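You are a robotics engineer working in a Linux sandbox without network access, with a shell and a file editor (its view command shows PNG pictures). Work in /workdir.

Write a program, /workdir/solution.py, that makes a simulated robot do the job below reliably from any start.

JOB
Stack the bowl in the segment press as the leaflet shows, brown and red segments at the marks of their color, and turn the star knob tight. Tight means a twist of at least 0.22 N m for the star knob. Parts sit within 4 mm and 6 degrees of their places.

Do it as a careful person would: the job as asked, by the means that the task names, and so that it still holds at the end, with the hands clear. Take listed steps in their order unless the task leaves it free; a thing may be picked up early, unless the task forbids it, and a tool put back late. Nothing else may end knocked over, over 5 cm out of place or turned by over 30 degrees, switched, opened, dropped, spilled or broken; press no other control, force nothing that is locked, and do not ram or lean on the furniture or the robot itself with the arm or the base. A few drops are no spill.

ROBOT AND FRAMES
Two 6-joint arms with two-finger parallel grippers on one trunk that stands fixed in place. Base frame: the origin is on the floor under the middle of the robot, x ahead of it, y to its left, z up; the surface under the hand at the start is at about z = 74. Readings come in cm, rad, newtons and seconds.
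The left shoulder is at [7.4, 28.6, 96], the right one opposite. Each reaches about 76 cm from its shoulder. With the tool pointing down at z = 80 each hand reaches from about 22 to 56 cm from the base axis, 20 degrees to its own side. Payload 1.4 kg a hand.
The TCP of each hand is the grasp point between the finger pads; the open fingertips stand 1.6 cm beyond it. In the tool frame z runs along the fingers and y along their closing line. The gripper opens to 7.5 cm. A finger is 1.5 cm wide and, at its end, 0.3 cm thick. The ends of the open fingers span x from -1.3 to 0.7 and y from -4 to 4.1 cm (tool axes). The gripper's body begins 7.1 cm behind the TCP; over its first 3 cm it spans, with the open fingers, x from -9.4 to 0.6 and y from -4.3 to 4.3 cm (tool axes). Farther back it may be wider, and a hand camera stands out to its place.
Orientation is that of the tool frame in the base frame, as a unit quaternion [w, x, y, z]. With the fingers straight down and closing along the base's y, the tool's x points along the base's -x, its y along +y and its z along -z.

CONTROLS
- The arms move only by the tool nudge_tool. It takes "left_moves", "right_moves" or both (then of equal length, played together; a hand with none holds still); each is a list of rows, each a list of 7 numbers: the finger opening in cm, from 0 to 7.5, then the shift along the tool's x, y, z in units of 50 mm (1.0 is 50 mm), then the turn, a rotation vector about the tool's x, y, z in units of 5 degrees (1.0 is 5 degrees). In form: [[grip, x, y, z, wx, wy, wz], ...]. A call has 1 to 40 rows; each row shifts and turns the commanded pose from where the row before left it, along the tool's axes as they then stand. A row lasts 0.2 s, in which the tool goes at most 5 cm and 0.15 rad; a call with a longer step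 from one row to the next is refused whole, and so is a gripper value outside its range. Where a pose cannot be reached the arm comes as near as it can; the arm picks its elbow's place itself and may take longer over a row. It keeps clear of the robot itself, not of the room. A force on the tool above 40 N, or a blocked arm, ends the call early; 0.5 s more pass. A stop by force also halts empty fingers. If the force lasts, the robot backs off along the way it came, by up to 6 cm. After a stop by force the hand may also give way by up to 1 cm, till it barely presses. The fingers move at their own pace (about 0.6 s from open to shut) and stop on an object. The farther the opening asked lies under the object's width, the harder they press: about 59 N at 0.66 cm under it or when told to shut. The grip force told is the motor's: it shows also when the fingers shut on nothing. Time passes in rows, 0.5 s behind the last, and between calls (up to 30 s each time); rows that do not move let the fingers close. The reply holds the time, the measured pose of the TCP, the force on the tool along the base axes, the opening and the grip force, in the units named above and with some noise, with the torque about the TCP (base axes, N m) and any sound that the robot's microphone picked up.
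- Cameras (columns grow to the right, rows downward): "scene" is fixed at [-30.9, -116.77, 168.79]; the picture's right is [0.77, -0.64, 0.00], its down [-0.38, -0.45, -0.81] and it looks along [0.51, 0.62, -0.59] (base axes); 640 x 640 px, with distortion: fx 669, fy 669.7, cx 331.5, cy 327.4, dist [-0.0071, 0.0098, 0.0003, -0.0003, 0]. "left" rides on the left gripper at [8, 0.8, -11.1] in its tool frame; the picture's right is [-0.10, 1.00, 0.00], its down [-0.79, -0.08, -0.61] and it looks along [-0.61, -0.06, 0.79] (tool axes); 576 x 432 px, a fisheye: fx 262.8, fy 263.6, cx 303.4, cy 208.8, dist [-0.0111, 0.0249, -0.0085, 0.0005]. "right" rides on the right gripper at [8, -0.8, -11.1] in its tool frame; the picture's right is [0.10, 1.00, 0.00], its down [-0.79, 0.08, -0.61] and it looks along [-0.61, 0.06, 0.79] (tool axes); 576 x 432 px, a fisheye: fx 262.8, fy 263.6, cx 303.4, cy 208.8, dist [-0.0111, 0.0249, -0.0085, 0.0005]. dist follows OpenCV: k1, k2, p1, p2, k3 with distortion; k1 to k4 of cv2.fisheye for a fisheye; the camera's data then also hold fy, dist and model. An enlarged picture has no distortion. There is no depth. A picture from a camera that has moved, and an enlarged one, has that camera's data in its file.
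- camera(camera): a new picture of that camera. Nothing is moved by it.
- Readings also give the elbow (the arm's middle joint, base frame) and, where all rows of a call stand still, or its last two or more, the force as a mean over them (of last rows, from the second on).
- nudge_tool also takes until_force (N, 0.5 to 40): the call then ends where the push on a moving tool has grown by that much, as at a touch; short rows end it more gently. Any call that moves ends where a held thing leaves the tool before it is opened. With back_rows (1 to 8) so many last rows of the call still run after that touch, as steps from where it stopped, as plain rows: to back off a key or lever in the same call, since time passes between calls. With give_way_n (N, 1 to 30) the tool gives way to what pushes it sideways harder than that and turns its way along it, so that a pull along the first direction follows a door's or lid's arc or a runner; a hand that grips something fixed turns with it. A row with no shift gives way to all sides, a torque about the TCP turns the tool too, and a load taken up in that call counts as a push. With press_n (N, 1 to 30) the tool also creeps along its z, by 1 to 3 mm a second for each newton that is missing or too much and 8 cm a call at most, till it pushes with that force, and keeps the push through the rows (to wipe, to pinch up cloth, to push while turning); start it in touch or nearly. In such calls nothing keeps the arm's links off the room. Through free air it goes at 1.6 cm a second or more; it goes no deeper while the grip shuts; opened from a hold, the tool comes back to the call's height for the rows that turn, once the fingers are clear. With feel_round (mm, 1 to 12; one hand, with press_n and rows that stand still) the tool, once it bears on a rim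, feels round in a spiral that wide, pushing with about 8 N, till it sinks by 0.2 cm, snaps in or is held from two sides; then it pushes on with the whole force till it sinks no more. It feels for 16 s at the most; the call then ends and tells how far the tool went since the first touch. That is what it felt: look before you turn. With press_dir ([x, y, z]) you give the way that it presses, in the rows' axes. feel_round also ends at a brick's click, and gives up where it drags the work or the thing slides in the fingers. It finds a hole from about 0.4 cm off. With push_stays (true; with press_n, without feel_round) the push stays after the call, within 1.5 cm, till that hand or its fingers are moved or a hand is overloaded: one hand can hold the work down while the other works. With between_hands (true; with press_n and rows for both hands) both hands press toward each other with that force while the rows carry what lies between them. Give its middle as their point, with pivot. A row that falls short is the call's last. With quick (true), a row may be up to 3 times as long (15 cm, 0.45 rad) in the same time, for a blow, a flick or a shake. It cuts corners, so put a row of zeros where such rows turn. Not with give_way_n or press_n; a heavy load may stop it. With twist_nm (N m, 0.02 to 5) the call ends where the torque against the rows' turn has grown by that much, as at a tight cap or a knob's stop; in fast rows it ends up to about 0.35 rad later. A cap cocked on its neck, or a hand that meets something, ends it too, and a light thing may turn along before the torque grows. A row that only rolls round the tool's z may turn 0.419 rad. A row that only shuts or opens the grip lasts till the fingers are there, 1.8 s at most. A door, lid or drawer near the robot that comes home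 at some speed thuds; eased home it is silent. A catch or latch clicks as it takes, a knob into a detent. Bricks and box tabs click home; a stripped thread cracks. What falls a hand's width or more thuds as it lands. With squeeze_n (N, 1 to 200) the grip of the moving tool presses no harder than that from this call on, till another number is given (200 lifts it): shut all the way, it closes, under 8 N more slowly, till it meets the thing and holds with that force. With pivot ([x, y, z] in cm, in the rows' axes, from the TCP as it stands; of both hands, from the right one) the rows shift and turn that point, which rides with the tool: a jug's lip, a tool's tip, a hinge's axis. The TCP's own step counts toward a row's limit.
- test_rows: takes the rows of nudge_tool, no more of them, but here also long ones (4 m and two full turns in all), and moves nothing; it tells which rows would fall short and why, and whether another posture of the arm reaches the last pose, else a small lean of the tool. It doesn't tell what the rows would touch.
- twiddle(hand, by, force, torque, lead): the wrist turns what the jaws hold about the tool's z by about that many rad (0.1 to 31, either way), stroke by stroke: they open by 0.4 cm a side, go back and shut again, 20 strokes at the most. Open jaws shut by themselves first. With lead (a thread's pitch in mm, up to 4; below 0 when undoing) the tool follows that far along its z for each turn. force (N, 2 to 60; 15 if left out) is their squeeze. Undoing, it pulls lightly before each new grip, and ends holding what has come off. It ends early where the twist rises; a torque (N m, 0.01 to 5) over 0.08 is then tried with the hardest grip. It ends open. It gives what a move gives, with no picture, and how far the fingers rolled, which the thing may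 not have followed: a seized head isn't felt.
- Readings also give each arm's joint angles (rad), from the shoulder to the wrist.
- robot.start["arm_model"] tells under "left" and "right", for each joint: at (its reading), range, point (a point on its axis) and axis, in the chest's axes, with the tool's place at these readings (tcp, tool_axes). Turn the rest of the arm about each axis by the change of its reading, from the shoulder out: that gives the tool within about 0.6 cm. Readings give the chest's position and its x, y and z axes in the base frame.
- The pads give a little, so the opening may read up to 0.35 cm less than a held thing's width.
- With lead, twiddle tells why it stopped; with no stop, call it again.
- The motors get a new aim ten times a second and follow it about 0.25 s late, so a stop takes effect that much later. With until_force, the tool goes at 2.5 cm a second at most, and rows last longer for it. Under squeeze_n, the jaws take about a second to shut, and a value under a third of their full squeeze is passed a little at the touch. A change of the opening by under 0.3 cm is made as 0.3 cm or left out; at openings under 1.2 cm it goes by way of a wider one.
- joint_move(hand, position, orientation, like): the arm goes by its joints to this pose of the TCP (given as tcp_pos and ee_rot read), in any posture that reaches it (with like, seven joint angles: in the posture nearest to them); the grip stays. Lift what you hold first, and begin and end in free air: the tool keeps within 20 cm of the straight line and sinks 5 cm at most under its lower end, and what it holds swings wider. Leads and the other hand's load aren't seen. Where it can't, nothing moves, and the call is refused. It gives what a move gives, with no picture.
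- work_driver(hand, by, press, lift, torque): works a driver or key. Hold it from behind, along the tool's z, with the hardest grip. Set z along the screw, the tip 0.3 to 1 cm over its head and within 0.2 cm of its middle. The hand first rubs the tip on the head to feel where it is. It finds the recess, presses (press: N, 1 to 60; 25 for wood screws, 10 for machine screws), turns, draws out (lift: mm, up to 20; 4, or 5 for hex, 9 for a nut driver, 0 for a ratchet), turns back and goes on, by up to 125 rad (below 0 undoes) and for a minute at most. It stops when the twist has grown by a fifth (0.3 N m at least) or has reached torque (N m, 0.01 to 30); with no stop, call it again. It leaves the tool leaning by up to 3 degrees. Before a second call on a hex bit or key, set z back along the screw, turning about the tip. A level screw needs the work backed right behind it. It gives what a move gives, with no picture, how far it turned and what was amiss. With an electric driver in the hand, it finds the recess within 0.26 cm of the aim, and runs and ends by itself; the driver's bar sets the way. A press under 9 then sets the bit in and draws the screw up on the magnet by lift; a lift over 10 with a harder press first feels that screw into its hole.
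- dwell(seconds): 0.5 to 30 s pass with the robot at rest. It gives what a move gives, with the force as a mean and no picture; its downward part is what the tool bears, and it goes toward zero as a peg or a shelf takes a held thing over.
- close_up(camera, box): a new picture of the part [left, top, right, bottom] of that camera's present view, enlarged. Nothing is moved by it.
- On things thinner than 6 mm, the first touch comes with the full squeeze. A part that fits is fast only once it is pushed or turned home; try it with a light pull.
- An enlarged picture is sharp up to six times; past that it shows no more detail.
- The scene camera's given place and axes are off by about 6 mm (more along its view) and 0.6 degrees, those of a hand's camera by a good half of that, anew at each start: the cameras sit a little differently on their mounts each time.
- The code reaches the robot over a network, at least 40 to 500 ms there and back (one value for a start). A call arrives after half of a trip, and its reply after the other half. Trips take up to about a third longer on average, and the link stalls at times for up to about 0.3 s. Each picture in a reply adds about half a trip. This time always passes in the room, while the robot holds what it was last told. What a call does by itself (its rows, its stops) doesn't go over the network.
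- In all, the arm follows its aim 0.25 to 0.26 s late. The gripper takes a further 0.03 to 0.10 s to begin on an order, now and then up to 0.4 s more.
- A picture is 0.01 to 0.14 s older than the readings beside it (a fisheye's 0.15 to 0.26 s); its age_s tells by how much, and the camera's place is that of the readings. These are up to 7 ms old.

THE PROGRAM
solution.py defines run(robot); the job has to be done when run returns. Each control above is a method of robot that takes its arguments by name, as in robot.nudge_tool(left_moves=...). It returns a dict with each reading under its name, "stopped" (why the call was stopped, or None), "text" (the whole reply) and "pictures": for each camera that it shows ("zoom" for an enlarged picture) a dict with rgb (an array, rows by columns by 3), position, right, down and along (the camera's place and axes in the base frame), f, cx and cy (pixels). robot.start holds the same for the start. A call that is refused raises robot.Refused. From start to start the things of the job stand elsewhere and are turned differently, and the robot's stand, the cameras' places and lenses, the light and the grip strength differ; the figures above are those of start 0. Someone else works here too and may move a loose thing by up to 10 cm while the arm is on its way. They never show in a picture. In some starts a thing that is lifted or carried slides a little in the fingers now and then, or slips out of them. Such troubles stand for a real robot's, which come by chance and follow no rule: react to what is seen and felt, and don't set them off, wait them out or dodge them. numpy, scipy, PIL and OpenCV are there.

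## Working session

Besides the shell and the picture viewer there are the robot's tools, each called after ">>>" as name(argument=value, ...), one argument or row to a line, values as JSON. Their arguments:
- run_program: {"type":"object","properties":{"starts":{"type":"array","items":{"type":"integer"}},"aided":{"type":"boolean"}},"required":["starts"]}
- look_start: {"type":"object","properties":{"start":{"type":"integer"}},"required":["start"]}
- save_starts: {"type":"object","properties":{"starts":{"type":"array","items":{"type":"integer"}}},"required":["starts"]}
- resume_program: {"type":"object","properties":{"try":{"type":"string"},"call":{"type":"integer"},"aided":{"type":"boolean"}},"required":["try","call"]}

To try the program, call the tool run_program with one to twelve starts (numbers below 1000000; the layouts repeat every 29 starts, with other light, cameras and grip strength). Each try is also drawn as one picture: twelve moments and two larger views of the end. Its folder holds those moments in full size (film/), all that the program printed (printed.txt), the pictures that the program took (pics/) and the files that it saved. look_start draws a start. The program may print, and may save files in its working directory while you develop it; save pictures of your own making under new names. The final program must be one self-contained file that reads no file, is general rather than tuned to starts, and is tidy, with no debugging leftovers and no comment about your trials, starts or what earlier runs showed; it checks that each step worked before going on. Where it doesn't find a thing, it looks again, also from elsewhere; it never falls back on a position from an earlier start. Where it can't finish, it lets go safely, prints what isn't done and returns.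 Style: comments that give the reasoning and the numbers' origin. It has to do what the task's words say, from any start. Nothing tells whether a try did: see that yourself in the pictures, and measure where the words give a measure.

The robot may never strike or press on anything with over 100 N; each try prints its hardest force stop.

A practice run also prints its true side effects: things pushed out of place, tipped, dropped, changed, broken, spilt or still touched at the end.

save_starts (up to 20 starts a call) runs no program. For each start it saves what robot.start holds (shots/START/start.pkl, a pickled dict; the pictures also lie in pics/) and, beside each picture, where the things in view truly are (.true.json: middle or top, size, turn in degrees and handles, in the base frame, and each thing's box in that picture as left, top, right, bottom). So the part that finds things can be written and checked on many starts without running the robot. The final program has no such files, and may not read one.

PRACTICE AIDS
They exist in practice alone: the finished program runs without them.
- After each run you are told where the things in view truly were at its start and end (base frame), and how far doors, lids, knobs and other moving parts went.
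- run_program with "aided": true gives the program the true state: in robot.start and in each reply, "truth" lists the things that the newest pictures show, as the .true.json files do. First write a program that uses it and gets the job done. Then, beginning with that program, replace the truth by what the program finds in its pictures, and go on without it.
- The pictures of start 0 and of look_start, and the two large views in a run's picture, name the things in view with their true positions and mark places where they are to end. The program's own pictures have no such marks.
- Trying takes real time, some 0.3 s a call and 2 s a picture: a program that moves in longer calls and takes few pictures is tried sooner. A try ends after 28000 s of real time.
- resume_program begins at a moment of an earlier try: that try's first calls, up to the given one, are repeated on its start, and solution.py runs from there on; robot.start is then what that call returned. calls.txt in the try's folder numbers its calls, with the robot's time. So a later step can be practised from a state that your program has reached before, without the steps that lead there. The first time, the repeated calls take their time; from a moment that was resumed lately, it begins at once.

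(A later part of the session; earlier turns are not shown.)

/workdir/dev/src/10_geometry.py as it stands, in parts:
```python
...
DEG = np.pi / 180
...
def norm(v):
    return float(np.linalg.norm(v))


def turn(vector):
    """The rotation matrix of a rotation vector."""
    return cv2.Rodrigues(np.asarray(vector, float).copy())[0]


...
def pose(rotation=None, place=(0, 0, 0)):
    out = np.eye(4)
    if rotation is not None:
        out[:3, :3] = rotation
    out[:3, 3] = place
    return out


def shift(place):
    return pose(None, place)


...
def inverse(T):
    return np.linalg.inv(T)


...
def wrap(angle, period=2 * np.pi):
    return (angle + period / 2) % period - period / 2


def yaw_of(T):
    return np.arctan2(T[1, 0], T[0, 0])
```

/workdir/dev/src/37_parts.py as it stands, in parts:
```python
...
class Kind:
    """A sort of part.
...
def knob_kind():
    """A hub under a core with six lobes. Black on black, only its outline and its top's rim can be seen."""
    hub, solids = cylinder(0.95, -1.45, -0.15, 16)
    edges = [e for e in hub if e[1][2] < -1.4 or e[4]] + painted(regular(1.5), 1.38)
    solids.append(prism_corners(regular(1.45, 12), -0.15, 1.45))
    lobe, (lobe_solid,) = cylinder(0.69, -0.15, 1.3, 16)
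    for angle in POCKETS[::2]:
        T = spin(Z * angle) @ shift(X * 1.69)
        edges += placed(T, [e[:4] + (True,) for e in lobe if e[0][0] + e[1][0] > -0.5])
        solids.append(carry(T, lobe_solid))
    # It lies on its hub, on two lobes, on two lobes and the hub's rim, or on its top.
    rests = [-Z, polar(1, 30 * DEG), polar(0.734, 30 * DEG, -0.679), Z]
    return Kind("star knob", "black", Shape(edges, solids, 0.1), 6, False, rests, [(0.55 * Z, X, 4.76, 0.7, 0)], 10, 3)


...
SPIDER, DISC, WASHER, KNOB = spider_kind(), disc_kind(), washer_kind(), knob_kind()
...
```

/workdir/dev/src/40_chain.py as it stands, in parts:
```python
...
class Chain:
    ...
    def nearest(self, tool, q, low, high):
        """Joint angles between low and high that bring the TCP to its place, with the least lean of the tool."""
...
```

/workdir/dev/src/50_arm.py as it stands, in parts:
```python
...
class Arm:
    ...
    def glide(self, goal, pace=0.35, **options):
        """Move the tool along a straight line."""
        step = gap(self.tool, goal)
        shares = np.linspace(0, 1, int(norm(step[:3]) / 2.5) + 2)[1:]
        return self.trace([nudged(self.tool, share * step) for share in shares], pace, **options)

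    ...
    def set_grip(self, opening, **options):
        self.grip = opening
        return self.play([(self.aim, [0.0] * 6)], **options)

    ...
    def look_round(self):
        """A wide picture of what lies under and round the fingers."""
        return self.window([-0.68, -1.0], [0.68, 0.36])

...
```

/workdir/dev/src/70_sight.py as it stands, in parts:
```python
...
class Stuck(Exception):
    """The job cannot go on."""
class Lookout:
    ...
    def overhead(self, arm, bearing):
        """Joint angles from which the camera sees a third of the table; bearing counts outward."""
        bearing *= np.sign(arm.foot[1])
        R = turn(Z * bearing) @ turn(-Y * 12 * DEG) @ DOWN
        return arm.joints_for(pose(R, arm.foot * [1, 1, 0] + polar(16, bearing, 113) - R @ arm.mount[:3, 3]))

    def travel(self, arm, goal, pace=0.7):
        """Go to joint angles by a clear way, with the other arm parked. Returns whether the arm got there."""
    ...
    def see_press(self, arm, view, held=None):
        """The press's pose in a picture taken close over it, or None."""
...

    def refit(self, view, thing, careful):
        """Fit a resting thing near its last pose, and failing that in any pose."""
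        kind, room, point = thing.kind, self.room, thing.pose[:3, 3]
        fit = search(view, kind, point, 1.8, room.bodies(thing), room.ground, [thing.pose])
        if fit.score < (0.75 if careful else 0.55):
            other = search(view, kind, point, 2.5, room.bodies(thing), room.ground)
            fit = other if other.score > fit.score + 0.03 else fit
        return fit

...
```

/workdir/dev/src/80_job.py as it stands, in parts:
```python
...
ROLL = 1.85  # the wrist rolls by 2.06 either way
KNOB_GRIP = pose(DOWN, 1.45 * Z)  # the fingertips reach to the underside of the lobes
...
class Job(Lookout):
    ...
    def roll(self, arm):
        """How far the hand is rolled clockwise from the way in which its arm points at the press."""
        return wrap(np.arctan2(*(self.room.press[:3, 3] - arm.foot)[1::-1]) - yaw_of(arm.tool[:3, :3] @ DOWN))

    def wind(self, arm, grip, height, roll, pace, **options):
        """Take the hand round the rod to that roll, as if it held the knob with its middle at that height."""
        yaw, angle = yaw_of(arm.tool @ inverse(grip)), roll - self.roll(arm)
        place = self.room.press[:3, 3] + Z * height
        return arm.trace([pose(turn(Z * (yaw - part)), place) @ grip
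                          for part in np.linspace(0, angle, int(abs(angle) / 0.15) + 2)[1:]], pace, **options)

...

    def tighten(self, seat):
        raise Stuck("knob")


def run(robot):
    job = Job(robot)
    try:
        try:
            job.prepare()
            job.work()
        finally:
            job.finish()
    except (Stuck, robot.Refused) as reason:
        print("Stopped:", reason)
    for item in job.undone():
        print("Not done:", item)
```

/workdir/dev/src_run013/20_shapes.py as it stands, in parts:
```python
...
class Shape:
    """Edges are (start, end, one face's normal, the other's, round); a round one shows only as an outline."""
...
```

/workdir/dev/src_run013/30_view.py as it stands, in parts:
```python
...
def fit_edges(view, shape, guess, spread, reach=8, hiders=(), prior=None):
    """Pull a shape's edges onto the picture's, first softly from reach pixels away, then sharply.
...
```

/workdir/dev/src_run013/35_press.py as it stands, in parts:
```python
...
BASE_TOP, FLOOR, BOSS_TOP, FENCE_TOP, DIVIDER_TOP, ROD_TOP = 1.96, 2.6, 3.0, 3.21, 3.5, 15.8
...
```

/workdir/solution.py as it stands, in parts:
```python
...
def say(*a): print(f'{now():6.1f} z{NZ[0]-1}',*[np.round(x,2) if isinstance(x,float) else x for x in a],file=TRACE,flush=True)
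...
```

```bash
cd /workdir; grep -v "shut\|   step" runs/016_start5/trace.txt | cut -c1-190
```

```text
 290.6 z-1 PLAN [call 145] star knob [ 28.1 -61.5  77. ] t0 lean 0 pinch 0 right -> seat 0 effort 0 lean 0 cost 10 cpu 0 wall 0
 296.7 z0    refit TARGET star knob [ 28.1 -61.5  77. ] 0.84 [-3.5  3.2  0.4  0.6  0.1  0.2]
 306.2 z1    held 0.74 338 [ 0.4 -0.  -0.9  0.1  0.7  0.2] open 4.63
 314.4 z3 gate [  1.7   0.4 -11.8  -0.1   0.2   0.1]
 316.4 z4 gate [ 1.2  0.1 -4.2  0.2 -0.8  0.1]
 318.7 z5 gate [-0.6 -0.2 -2.3  0.1 -0.1 -0.2]
 320.7 z6 gate [-0.6 -0.3 -1.   0.  -0.  -0.3]
 322.8 z7 gate [-0.5 -0.3 -1.   0.  -0.  -0.3]
 324.9 z8 gate [-0.  -0.4 -0.8  0.  -0.1 -0.1]
 329.4 z9   stall [ 1.5 -0.1 -2.1  0.1 -0.2 -0.1] [ 2.  -0.2  0. ]
 329.4 z10 down [ 1.5 -0.1 -2.1  0.1 -0.2 -0.1]
 349.1 z11 thread [-0.5 -0.7 -1.  -0.5  0.4 27.8]
 360.6 z12 back knob [  0.1  -0.6 170.5] yaw 32.43 0.74 press yaw 87.91 [ 35.5 -21.7]
 376.8 z12 turned tool [ -0.3  -0.  180.6] roll 1.84 lag [ 10.6 -16.8  12.3 -18.6  16.9  26.1] open 4.3 6.5 [ 7.6 -0.5  2.9] [ 0. 20. 11.]
 385.0 z13 back knob [  0.2  -0.4 169.8] yaw 2.58 0.72 press yaw 87.84 [ 35.6 -21.8]
 405.1 z13 turned tool [  0.7  -0.1 179. ] roll 1.82 lag [ 11.6 -28.1  17.  -17.1  18.6  40.7] open 4.7 6.3 [ 5.8 -0.4  1.5] [ 13. -15.  12.]
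 413.4 z14 back knob [  0.2  -0.5 168.7] yaw 32.61 0.73 press yaw 87.89 [ 35.6 -21.8]
 431.8 z14 turned tool [ -0.4   0.2 181.1] roll 1.84 lag [ 10.1 -23.2  21.9 -26.9  13.1  32.8] open 4.3 6.8 [ 7.1 -0.2  3. ] [-4.  6. 14.]
 440.1 z15 back knob [ -0.   -0.5 168. ] yaw 2.54 0.75 press yaw 87.91 [ 35.6 -21.8]
 454.8 z15 turned tool [  0.1  -0.1 179.4] roll 1.85 lag [ 13.3 -19.    7.9 -14.2  21.7  27.4] open 4.7 6.2 [ 7.6 -0.6  1.9] [ 8. 13. 14.]
 463.1 z16 back knob [  0.1  -0.4 167. ] yaw 30.82 0.73 press yaw 87.86 [ 35.6 -21.8]
 483.0 z16 turned tool [ -0.1   0.1 180.1] roll 1.84 lag [  9.8 -21.3  15.3 -25.5  15.8  28.4] open 4.3 4.6 [ 7.3 -0.1  2.9] [ 4.  9. 11.]
 491.4 z17 back knob [  0.1  -0.5 166.1] yaw 2.35 0.78 press yaw 87.82 [ 35.6 -21.8]
 509.1 z17 turned tool [  0.6   0.  179.8] roll 1.83 lag [  9.6 -22.3  14.1 -16.2  16.3  36.3] open 4.7 5.8 [ 4.7 -0.3  1.9] [  4. -13.  13.]
 517.4 z18 back knob [  0.   -0.4 165.3] yaw 32.13 0.75 press yaw 87.78 [ 35.6 -21.8]
 536.2 z18 turned tool [  0.1   0.  180.2] roll 1.83 lag [ 10.3 -25.1  19.1 -21.   15.4  38.9] open 4.27 9.6 [6.4 0.  1.9] [ 0. -9. 14.]
 544.5 z19 back knob [ -0.1  -0.5 164.3] yaw 2.88 0.76 press yaw 87.78 [ 35.6 -21.7]
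 562.0 z19 turned tool [ -0.8  -0.2 179.1] roll 1.84 lag [ 10.9 -24.   13.3 -17.5  15.8  34.2] open 4.7 7.3 [8.1 0.1 2.2] [-1. 22. 10.]
 570.3 z20 back knob [  0.   -0.4 163.5] yaw 31.95 0.76 press yaw 87.83 [ 35.6 -21.8]
 587.0 z20 turned tool [  1.3   0.3 180.9] roll 1.83 lag [  9.1 -17.6  12.3 -16.5  17.8  31.1] open 4.27 6.3 [6.6 0.2 2.7] [ 1.  8. 11.]
 595.3 z21 back knob [  0.   -0.5 162.7] yaw 2.67 0.73 press yaw 87.85 [ 35.5 -21.7]
 610.8 z21 turned tool [  0.1   0.1 178.9] roll 1.84 lag [  9.3 -25.2  13.1 -17.3  16.1  27.1] open 4.68 8.1 [ 7.  -1.   1.7] [9. 0. 8.]
 619.1 z22 back knob [  0.1  -0.4 161.9] yaw 32.12 0.8 press yaw 87.75 [ 35.6 -21.8]
 640.8 z22 turned tool [  0.1   0.2 179.3] roll 1.84 lag [ 11.  -21.7  11.6 -17.4  17.2  24.8] open 4.27 6.2 [ 7.1 -0.3  2.3] [ 5.  2. 12.]
 649.1 z23 back knob [  0.1  -0.4 160.8] yaw 2.17 0.72 press yaw 87.82 [ 35.6 -21.7]
 653.6 z23    !! nudge_tool stopped in row 16 (right hand): the torque grew by the amount asked
 662.0 z23 turned tool [ -1.5   0.8 180.9] roll -0.55 lag [ 0.7 -0.3  0.4 -0.4  2.   0.7] open 4.32 5.3 [0.4 0.6 0.1] [ 1. -6.  4.]
 665.4 z24 back knob [  0.2   0.1 160.6] yaw 22.38 0.7 press yaw 88.11 [ 35.6 -21.7]
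 669.2 z24    !! nudge_tool stopped in row 19 (right hand): the torque grew by the amount asked
 676.8 z24 slow 0.2 tool [  0.6  -1.4 181.4] roll -0.65 lag [ 0.3  0.1 -0.2  0.   0.   0.3] open 4.2 33.5 [-1.2  0.2  0.7] [-1. -1. -1.]
 679.7 z25 back knob [  0.3  -0.1 160.7] yaw 22.74 0.7 press yaw 88.05 [ 35.5 -21.8]
 683.7 z25    !! nudge_tool stopped in row 26 (right hand): the torque grew by the amount asked
 692.4 z25 slow 0.3 tool [  1.   -1.5 180.9] roll -0.61 lag [-0.4 -0.6  0.8 -0.2 -0.  -0.4] open 4.2 34.5 [-0.4 -1.3  0.1] [-6. -2.  4.]
 695.4 z26 back knob [  0.2   0.  160.8] yaw 20.17 0.66 press yaw 88.07 [ 35.6 -21.7]
 699.3 z26    !! nudge_tool stopped in row 37 (right hand): the torque grew by the amount asked
 712.4 z26 slow 0.45 tool [  0.6  -1.1 180.2] roll -0.48 lag [-0.7 -0.5  0.7 -0.2 -0.   1.2] open 4.2 31.5 [0.6 0.6 0. ] [-4.  5.  2.]
 715.9 z27 back knob [  0.2   0.1 160.7] yaw 13.6 0.66 press yaw 88.17 [ 35.6 -21.7]
 721.4 z27 fine tool [  0.2  -0.  182. ] roll -0.8 lag [ -7.5  18.9 -15.9  10.   19.   37.9] open 4.54 45.5 [-9.5 -2.5  0.1] [ 12. -25.  35.]
 722.8 z27 fine tool [  0.2  -0.1 182.3] roll -0.79 lag [ -9.9  22.9  15.9 -26.2  17.6  59.3] open 4.54 45.3 [-0.5 -0.1  4.2] [10. 39. 55.]
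 724.4 z27 fine tool [  0.7  -0.2 182.1] roll -0.76 lag [-12.6  23.3 -21.5 -23.4  13.4  56. ] open 4.51 44.0 [-7.  -2.5  0.1] [10. 40. 52.]
 726.1 z27 fine tool [  1.8  -0.7 182.2] roll -0.72 lag [-12.7  20.5 -16.7 -23.5 -18.3  41.1] open 4.49 41.0 [-8.8 -3.  -0. ] [-3.  1. 33.]
 728.2 z27 fine tool [  3.8  -3.8 181.9] roll -0.65 lag [-10.   23.3  17.3  -4.5 -15.6   8. ] open 4.18 31.4 [2.4 2.7 8.6] [-10.  11.  10.]
 729.9 z27 fine tool [  3.9  -3.6 181.7] roll -0.65 lag [-12.9  23.7 -20.1  32.8  16.8  30.9] open 4.15 45.7 [-8.4 -0.8  0.1] [ -4. -25.  29.]
 731.3 z27 fine tool [  4.2  -3.6 181.8] roll -0.64 lag [-16.6  20.  -15.9  26.8  13.5  48.5] open 4.15 45.7 [-9.1 -1.5 -0.2] [ -2. -30.  41.]
 733.0 z27 fine tool [  3.8  -3.6 181.8] roll -0.62 lag [-16.3  22.2  17.3  28.3 -17.6  58.9] open 4.15 45.6 [1.2 2.  5.1] [-13.  10.  47.]
 734.5 z27 fine tool [  3.4  -3.5 181.7] roll -0.6 lag [-15.4  25.7  13.1  31.5 -15.8  65.6] open 4.15 45.3 [-1.4  1.8  4.3] [-24.   9.  54.]
 736.1 z27 fine tool [  3.2  -3.5 181.6] roll -0.57 lag [-15.4  24.4 -21.6  30.4 -16.5  65.1] open 4.15 45.5 [-8.8 -0.8  0. ] [-25. -45.  54.]
 737.6 z27 fine tool [  3.4  -3.6 181.9] roll -0.54 lag [-15.4  22.2 -17.6  26.9 -15.1  68.2] open 4.15 45.8 [-7.4 -0.6  0.1] [-22. -34.  65.]
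 739.2 z27 fine tool [  3.4  -3.9 182.3] roll -0.53 lag [-17.5  24.6  16.6  28.1  15.7  81.8] open 4.15 45.2 [1.1 1.6 5. ] [12. 23. 65.]
 740.9 z27 fine tool [  3.2  -3.5 181.9] roll -0.5 lag [-16.6  25.7  14.5  29.6 -14.   84. ] open 4.15 45.1 [-1.1  0.8  3.8] [-15.  11.  72.]
 742.5 z27 fine tool [  3.3  -3.5 181.8] roll -0.47 lag [-17.9  22.7 -18.6  26.7  16.4  84.9] open 4.15 45.7 [-7.6 -1.4  0.2] [15. -4. 76.]
 744.0 z27 fine tool [  3.3  -3.4 181.8] roll -0.45 lag [-18.9  25.5 -19.9  29.6  16.   90.5] open 4.15 45.8 [-7.5 -1.1 -0.3] [ 7. -3. 79.]
 745.5 z27 fine tool [  3.5  -3.7 181.9] roll -0.41 lag [-19.   21.8 -17.   26.8  15.1  84.4] open 4.15 45.9 [-7.6 -1.  -0.5] [ 5. -3. 76.]
 747.1 z27 fine tool [  3.3  -3.8 181.8] roll -0.37 lag [-15.8  22.9  17.5  28.8 -12.6  79.4] open 4.15 46.5 [0.3 1.7 5. ] [-20.   5.  68.]
 748.7 z27 fine tool [  3.7  -4.1 181.7] roll -0.35 lag [-17.4  25.7  14.1  33.9  17.8  78.8] open 4.15 46.4 [-2.1  0.4  2.9] [ 6. 15. 70.]
 750.4 z27 fine tool [  4.2  -4.5 181.6] roll -0.31 lag [-17.8  17.7 -11.9  27.2  16.9  70.5] open 4.15 45.5 [-8.1 -1.6  0.3] [17. -2. 64.]
 751.9 z27 fine tool [  4.6  -4.4 181.9] roll -0.28 lag [-20.  -29.1  22.9  28.5  13.5  69.7] open 4.15 45.4 [8.7 3.3 2.5] [ 9. 20. 63.]
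 753.5 z27 fine tool [  4.2  -3.9 182.3] roll -0.25 lag [-19.2 -26.4  21.1  28.3 -17.6  69.3] open 4.13 45.8 [10.   3.8  2.1] [-6. 13. 62.]
 755.1 z27 fine tool [  4.1  -3.5 181.8] roll -0.22 lag [-18.5  25.8  14.5  33.4 -16.2  68.9] open 4.13 45.3 [0.8 0.8 4.8] [-2.  5. 64.]
 756.8 z27 fine tool [  3.8  -3.6 182. ] roll -0.19 lag [-18.   20.6 -14.4  26.7 -14.4  76.6] open 4.13 45.0 [-8.5 -0.8  0.1] [-10. -15.  69.]
 758.5 z27 fine tool [  3.8  -4.  182.1] roll -0.16 lag [-17.8  19.8  22.8  27.2  18.1  76.3] open 4.13 43.7 [-0.6  1.4  4.5] [-2. 15. 73.]
 759.9 z27 fine tool [  4.1  -4.4 182.1] roll -0.14 lag [-18.9  19.9  22.5  29.5  17.4  80.5] open 4.13 43.4 [0.8 2.  5.6] [-2. 16. 71.]
 761.3 z27 fine tool [  4.2  -4.5 181.9] roll -0.12 lag [-20.2  21.3  20.2  32.5  16.7  86.8] open 4.13 43.7 [1.5 1.9 5.6] [-2. 19. 80.]
 762.8 z27 fine tool [  4.6  -5.2 181.9] roll -0.08 lag [-19.6  23.7  18.6  37.2  17.1  80.8] open 4.1 43.4 [1.3 2.  5.9] [-6. 18. 74.]
 764.2 z27 fine tool [  5.   -6.3 181.8] roll -0.03 lag [-18.9  21.4  21.8  39.   16.1  67.1] open 4.08 41.1 [0.4 1.4 5.1] [ 0. 18. 61.]
 765.7 z27 fine tool [  5.2  -7.7 181.7] roll 0.02 lag [-16.4  23.   20.4  45.5  15.9  47.1] open 4.03 38.9 [2.7 2.6 7.5] [-11.  21.  49.]
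 765.7 z27    !! nudge_tool stopped in row 3 (right hand): the held thing left the tool
 769.4 z27 fine tool [  1.9 -13.7 181.1] roll 0.14 lag [-1.3  0.4  0.1  1.5 -0.4  0.7] open 2.95 45.0 [ 0.3 -0.9  0.7] [ 0.  5. -5.]
 771.6 z27 fine tool [  1.4 -13.8 180.8] roll 0.14 lag [ -6.5  21.7  21.2  61.9 -32.7 -20.7] open 2.95 44.4 [-0.4  1.6  3.1] [-23. -16. -17.]
 773.3 z27 fine tool [  1.2 -13.7 180.8] roll 0.14 lag [ -8.2  20.1  23.3  59.9 -30.4  32.9] open 2.95 45.1 [0.1 1.7 3.5] [-37. -17.  22.]
 774.9 z27 fine tool [  1.4 -13.8 181.4] roll 0.14 lag [ -8.6 -30.4  27.8  56.4 -24.9  54.3] open 2.95 44.8 [8.5 3.4 0.5] [-32.  -8.  46.]
 776.4 z27 fine tool [  1.6 -13.3 181.3] roll 0.17 lag [ -9.6 -30.7  28.   55.  -25.7  53.2] open 2.95 44.9 [10.3  2.6  1.7] [-8. -9. 46.]
 777.8 z27 fine tool [  1.7 -13.1 181.3] roll 0.18 lag [-12.1 -30.8  28.1  55.1 -26.   70.7] open 2.95 44.9 [9.1 2.  1.2] [-10.  -7.  60.]
 779.3 z27 fine tool [  1.7 -13.3 181.4] roll 0.2 lag [-12.4 -31.4  29.2  55.2 -24.6  80.2] open 2.95 45.3 [10.8  3.   1.5] [-18.   9.  68.]
 780.7 z27 fine tool [  1.5 -13.7 181.5] roll 0.24 lag [-10.1 -29.7  27.7  58.2 -22.3  74.3] open 2.95 44.8 [12.2  2.9  1.6] [-16.  17.  63.]
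 782.2 z27 fine tool [  1.6 -14.  181.5] roll 0.27 lag [-11.  -28.9  27.2  60.3 -23.8  75.5] open 2.95 44.9 [11.9  2.2  1.6] [ 3. 22. 64.]
 783.7 z27 fine tool [  1.3 -14.4 181.5] roll 0.3 lag [-10.6 -30.1  28.6  60.3 -24.9  75.9] open 2.95 45.0 [11.5  1.6  1.3] [-3. 27. 70.]
 785.1 z27 fine tool [  1.  -14.9 181.5] roll 0.33 lag [ -9.6 -30.8  29.7  60.8 -23.9  76.8] open 2.95 45.0 [11.5  1.4  1.4] [-5. 25. 68.]
 786.4 z27 open tool [  2.1  -0.2 180.7] roll 0.39 lag [ -9.8 -28.1  14.9  21.3 -13.9  15. ] open 6.24 0.1 [9.  2.5 1.1] [ -5. -16.  10.]
 786.4 z28 end knob [  0.2  -0.3 160.7] yaw 5.95 0.71 press yaw 87.98 [ 35.5 -21.7]
 789.3 z29 end knob [  0.2  -0.3 160.7] yaw 6.04 0.78 press yaw 87.77 [ 35.4 -21.8]
 797.2 z29 END cpu 7.26 wall 797.5
```

```bash
cd /workdir/dev
python3 - <<'EOF'
def sub(path, old, new, count=1):
    s=open(path).read(); assert old in s, (path, old); open(path,'w').write(s.replace(old,new,count))
P='src/80_job.py'
sub(P,'''    def tighten(self, seat):
        raise Stuck("knob")
''','''    def tighten(self, seat):
        """Run the knob down in light, quick strokes, and tighten it in a firm, slow one. Returns whether it is tight.

        Stops on torque leave out the joints' friction, so one at 0.35 N m is safely over the 0.22 asked for.
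        """
        thing, press = seat.thing, self.room.press
        arm = min(self.arms, key=lambda arm: norm(arm.foot - press[:3, 3]))
        height, snug = seat.pose[2, 3] - 0.4, False  # half way down the thread's free length
        tool = pose(turn(Z * np.arctan2(*(press[:3, 3] - arm.foot)[1::-1])), press[:3, 3] + Z * height) @ KNOB_GRIP
        arm.set_grip(6.2)
        if norm((arm.tool - tool)[:3, 3]) > 1.5:
            if not self.travel(arm, arm.nearest(shift(Z * 3.5) @ tool, self.overhead(arm, 0))) or arm.glide(tool):
                return False
        for _ in range(24):
            self.wind(arm, KNOB_GRIP, height, -0.8 if snug else -ROLL, 1)
            before, seen = thing.seat[2, 3], self.see_knob(arm, thing)
            if snug and seen:  # two lobes on each pad, so that closing does not turn it
                askew = wrap(yaw_of(arm.tool) - yaw_of(thing.pose), 60 * DEG)
                self.wind(arm, KNOB_GRIP, height, self.roll(arm) + askew, 0.5)
            self.wind(arm, KNOB_GRIP, height, self.roll(arm), 0.3)
            arm.set_grip(0.0, squeeze_n=40 if snug else 12)
            if not 3.8 < arm.opening < 5.2:
                thing.lost, thing.seat, seat.thing = True, None, None
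            elif snug:
                stopped = self.wind(arm, KNOB_GRIP, height - 0.1, self.roll(arm) + 0.45, 0.09, free=False, twist_nm=0.35)
                self.tight, snug = "torque" in (stopped or ""), False
            else:
                snug = bool(self.wind(arm, KNOB_GRIP, height - 0.1, ROLL, 0.7, free=False, twist_nm=0.15))
            say("stroke", thing.seat is not None and thing.seat[:3, 3] * 10, seen, snug, self.tight, arm.opening)
            arm.set_grip(6.2)
            if self.tight or thing.lost:
                break
        arm.glide(shift(Z * 3.5) @ arm.tool, free=False)
        if self.tight and self.see_knob(arm, thing) and thing.seat[2, 3] > height:
            self.tight = False
            raise Stuck("the star knob has jammed before it reached the washer")
        say("knob at", thing.seat is not None and thing.seat[:3, 3] * 10)
        return self.tight
''')
sub(P,"            before, seen = thing.seat[2, 3], self.see_knob(arm, thing)\n","            seen = self.see_knob(arm, thing)\n")
P='src/70_sight.py'
sub(P,'''    def refit(self, view''','''    def see_knob(self, arm, thing):
        """Find how the knob is turned and how far it has gone down the rod. Returns whether it was seen."""
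        view = arm.look_round()
        press = self.see_press(arm, view)
        press = self.room.press if press is None else press
        fit = max((fit_edges(view, KNOB.shape, press @ pose(turn(Z * yaw), Z * (ROD_TOP + up)),
                             [0.05, 0.05, 0.4, 0.02, 0.02, 0.3], 10)
                   for yaw in np.arange(0, 60, 15) * DEG for up in (0.3, 0.7, 1.2)), key=lambda fit: fit.match)
        if fit.match > 0.45:
            thing.seat = inverse(press) @ fit.pose
            thing.pose = self.room.press @ thing.seat
        return fit.match > 0.45

    def refit(self, view''')
EOF
cat show.py; cat both.sh; ls
```

```text
"""python3 show.py RUN cols size [raw] [crop=x0,y0,x1,y1] z1 z2 .. -> /tmp/a.png with the logged fits drawn"""
import sys; sys.path.insert(0,'/workdir/dev')
from tools import *
G={}; loadsrc(G)
KINDS={k.name:k for k in G['STOCK']}
def getview(run,n,L=None,z=None):
    L=L or runlog(run); z=z or zoompaths(run); l=[l for l in L if l['what']=='view' and l['zoom']==n][0]
    d=loadpic(z[n]); v=G['View'](d['rgb'],d['f'],[d['cx'],d['cy']],l['pose'],l['grey']); v.log=l
    v.blind=cv2.dilate(v.silhouette(G['hand'](l['opening'],l['side']),l['tool'],9),np.ones((7,7)))
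    return v
def overlay(v,items,k=2,g=.7):
    im=cv2.resize(gamma(v.rgb,g),None,fx=k,fy=k,interpolation=cv2.INTER_CUBIC)
    for shape,T,col in items:
        idx,_=shape.visible(G['carry'](G['inverse'](T),v.eye))
        for p in v.project(G['carry'](T,shape.points[idx])):
            cv2.circle(im,tuple(np.clip(((p+.5)*k-.5)*4,-1e5,1e5).round().astype(int).tolist()),2*k,col,-1,cv2.LINE_AA,2)
    return im
def sheet(ims,cols,size,out='/tmp/a.png'):
    ims=[cv2.resize(i,(size,int(size*i.shape[0]/i.shape[1])),interpolation=cv2.INTER_AREA) for i in ims]
    h=max(i.shape[0] for i in ims); ims=[np.pad(i,((0,h-i.shape[0]),(0,0),(0,0))) for i in ims]
    ims+=[np.zeros_like(ims[0])]*(-len(ims)%cols)
    Image.fromarray(np.vstack([np.hstack(ims[i:i+cols]) for i in range(0,len(ims),cols)])).save(out)
if __name__=='__main__':
    run,cols,size=sys.argv[1],int(sys.argv[2]),int(sys.argv[3]); L=runlog(run); z=zoompaths(run); ims=[]; raw=False; crop=None
    for a in sys.argv[4:]:
        if a in('raw','fit'): raw=a=='raw'; continue
        if a.startswith('crop='): crop=[int(x) for x in a[5:].split(',')] if a[5:] else None; continue
        n=int(a); v=getview(run,n,L,z)
        items=[] if raw else [((G['PRESS'] if f['kind']=='press' else KINDS[f['kind']].shape),v.pose@f['pose'],{'press':(0,255,255),'held':(255,0,255)}.get(f['tag'],(0,255,0))) for f in L if f['what']=='fit' and f['zoom']==n and f['pose'] is not None]
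        k=2 if not crop else 3
        im=overlay(v,items,k)
        if crop: im=np.ascontiguousarray(im[crop[1]*k:crop[3]*k,crop[0]*k:crop[2]*k])
        cv2.putText(im,a,(8,40),0,1.3,(255,255,0),3); ims.append(im)
    sheet(ims,cols,size)
export OMP_NUM_THREADS=1 OPENBLAS_NUM_THREADS=1; rm -f /tmp/a.png /tmp/b.png /tmp/c.png; (python3 t_find.py 9_7 10_3 10_23 10_8 > /tmp/o1 2>&1 & OUT=/tmp/b.png python3 t_find.py 10_14 10_15 10_17 10_25 10_28 > /tmp/o2 2>&1; wait); cat /tmp/o1 /tmp/o2 | grep -v board
cd /tmp; python3 -c "
from PIL import Image
a=Image.open('a.png');b=Image.open('b.png');c=Image.new('RGB',(a.width,a.height+b.height));c.paste(a,(0,0));c.paste(b,(0,a.height));c.save('c.png');print(c.size)"
ba.py
base0.py
both.sh
build.py
calibrated.pkl
cam0.py
exp1.py
fingerfit.py
hook.py
hook0.py
kin0.py
mont.py
mounts.pkl
opt_rod.py
partfit.py
pressfit.py
replay.py
res_data.py
resume.py
show.py
sightings.pkl
src
src_run013
t_cal.py
t_cal2.py
t_cal3.py
t_col.py
t_dbg.py
t_find.py
t_hand.py
t_parts.py
t_plan.py
t_press.py
t_seat.py
t_why.py
tools.py
w_world.py
```

```bash
cd /workdir/dev; python3 - <<'EOF'
def sub(path, old, new, count=1):
    s=open(path).read(); assert old in s, (path, old); open(path,'w').write(s.replace(old,new,count))
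sub('src/37_parts.py','''    return Kind("star knob", "black", Shape(edges, solids, 0.1), 6, False, rests, [(0.55 * Z, X, 4.76, 0.7, 0)], 10, 3)''','''    pinches = [(0.55 * Z, Y, 4.3, 0.7, 0), (0.55 * Z, X, 4.76, 0.7, 2)]
    return Kind("star knob", "black", Shape(edges, solids, 0.1), 6, False, rests, pinches, 10, 3)''')
EOF
grep -n "washer\|HUNT\|  ->" ../runs/013_start9/trace.txt | cut -c1-170 | head -40; cat t_find.py; python3 show.py 13_9 4 400 58 62 63 65 81 82 83 97
```

```text
50: 277.0 z57 PLAN [call 143] washer [28.  -1.7 76.2] t1 lean 1 pinch 0 left -> seat 0 effort 0 lean 0 cost 10 cpu 27 wall 411
51: 283.8 z58    refit TARGET washer [28.  -1.7 76.2] 0.34 [ 23.2 -24.3  22.8   3.2  87.1   7.4]
54: 283.8 z58 HUNT star knob [ 29.3 -13.8  75.4]
55: 307.9 z61   -> [ 28.3 -14.1  75.4]
56: 307.9 z61 PLAN [call 145] washer [27.9 -5.8 78.7] t85 lean 32 pinch 0 right -> [30.3  2.7] t35 effort 2 lean 30 cost 30 cpu 35 wall 443
57: 315.4 z62    refit TARGET washer [27.9 -5.8 78.7] 0.49 [ -5.7 -10.7  -8.4   0.1  -3.3   1.3]
59: 317.9 z63    refit TARGET washer [27.3 -6.9 77.8] 0.37 [ 0.  -0.1 -8.   0.1 -3.5 -0.1]
62: 317.9 z63 HUNT washer [27.3 -6.9 77.8]
63: 322.9 z64   -> [27.8 -1.6 75.8]
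64: 322.9 z64 PLAN [call 156] washer [27.8 -1.6 75.8] t4 lean 4 pinch 0 left -> seat 0 effort 2 lean 0 cost 10 cpu 40 wall 460
65: 338.6 z65    refit TARGET washer [27.8 -1.6 75.8] 0.55 [ 16.3 -17.8  39.7  -2.5  80.8   4.1]
68: 338.6 z65 HUNT star knob [ 28.3 -14.1  75.4]
69: 405.2 z80   -> [ 28.4 -14.4  75.3]
70: 405.2 z80 PLAN [call 161] washer [29.4 -3.3 79.8] t80 lean 36 pinch 0 left -> seat 0 effort 0 lean 55 cost 22 cpu 63 wall 548
71: 421.4 z81    refit TARGET washer [29.4 -3.3 79.8] 0.64 [-17.   15.7 -37.   26.3  19.7 -73.6]
73: 421.4 z81 PLAN [call 191] washer [27.7 -1.8 76.1] t70 lean 36 pinch 0 left -> seat 0 effort 0 lean 35 cost 17 cpu 64 wall 558
74: 428.0 z82    refit TARGET washer [27.7 -1.8 76.1] 0.84 [  1.    1.9   4.9  68.7   7.5 -16.2]
77: 428.0 z82 PLAN [call 193] washer [27.9 -1.6 76.6] t1 lean 1 pinch 0 left -> seat 0 effort 0 lean 0 cost 10 cpu 66 wall 565
78: 435.2 z83    refit TARGET washer [27.9 -1.6 76.6] 0.9 [ 1.5  1.5 -0.3 -0.1 -0.9  0. ]
91: 474.1 z95 LEFT washer [ 0.4  0.1  0.7 -0.1  0.1  0. ] 0.87 148
92: 474.1 z95 HUNT star knob [ 28.9 -14.2  76.6]
93: 483.0 z96   -> [ 28.6 -13.8  75.5]
97: 491.3 z97 HUNT star knob [ 28.6 -13.8  75.5]
98: 549.8 z112   -> [ 28.5 -14.4  75.3]
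102: 558.9 z113 HUNT star knob [ 28.5 -14.4  75.3]
103: 572.7 z116   -> [ 28.4 -14.1  75.2]
107: 586.1 z117 HUNT star knob [ 28.4 -14.1  75.2]
108: 649.2 z132   -> [ 28.4 -14.3  75.3]
112: 657.3 z133 HUNT star knob [ 28.4 -14.3  75.3]
113: 667.7 z135   -> [ 28.7 -13.8  75.5]
from partfit import *
loadsrc(globals())
import time
ims=[]
_s=search
def search(view,*a,**k):
    f=_s(view,*a,**k); f.view=view; return f
for r in (sys.argv[1:] or DATA):
    V=tiles(r); P=CAL[r][0]; t=time.time(); g=Ground(V,P[:3,3]); print(r,'board',(g.pose[:2,3]-P[:2,3]).round(1),round(yaw_of(g.pose)/DEG,1),g.half*2,g.field.points[:,0].min(),'%.1fs'%(time.time()-t))
    for side in('left','right'):
        W=[v for v in V if v.log['side']==side]; grey=g.grey(W)
        for v in W: v.grey=grey
    g.trim(V); print(r,'trim',g.pose[:2,3]-P[:2,3],g.half*2)
    bodies=[(PRESS.solids,P)]; C=tocal(r); truth=truth_of(int(r.split('_')[1])); line=''
    for kind,n in STOCK.items():
        t=time.time(); F=discover(V,kind,bodies,g); line+=f' | {kind.name[:8]} {time.time()-t:.1f}s'
        for i,f in enumerate(F):
            down,ang=kind.nearest_rest(f.pose); tilt=np.degrees(np.arccos(abs(f.pose[2,2])))
            tt=[x for x in truth if kind.name in x['name'] and 'spider' not in x['name']]
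            line+=f' {"EXTRA" if i>=n else ""}{f.score:.2f}'+(f't{tilt:.0f}' if tilt>4 else '')
            if tt:
                x=min(tt,key=lambda x:norm(carry(C,x['centre'])-f.pose[:3,3])); d=norm(carry(C,x['centre'])-f.pose[:3,3]); xt=min(x['tilt'],180-x['tilt'])
                if d>1.4 or abs(xt-tilt)>6 or ('seg' in x['name'] and x['tilt']==0 and abs(wrap(yaw_of(f.pose)-yaw_of(C)-(x['yaw']+90)*DEG))>.15): line+=f'[BAD d{d:.1f} t{xt}]'
            if i>=n or f.score<.7 or kind is WASHER or line.endswith(']'):
                v=f.view
                im=crop(v,kind.shape,f.pose,1.5); cv2.putText(im,f'{r} {kind.name} {f.score:.2f}',(3,18),0,.6,(255,255,0),2); ims.append(im)
        if len(F)<n: line+=' MISSING'
        bodies+=[(kind.solids,f.pose) for f in F[:n]]
    print(line)
mont(ims[:45],sys.argv[0] and os.environ.get('OUT','/tmp/a.png'),9,180)
```

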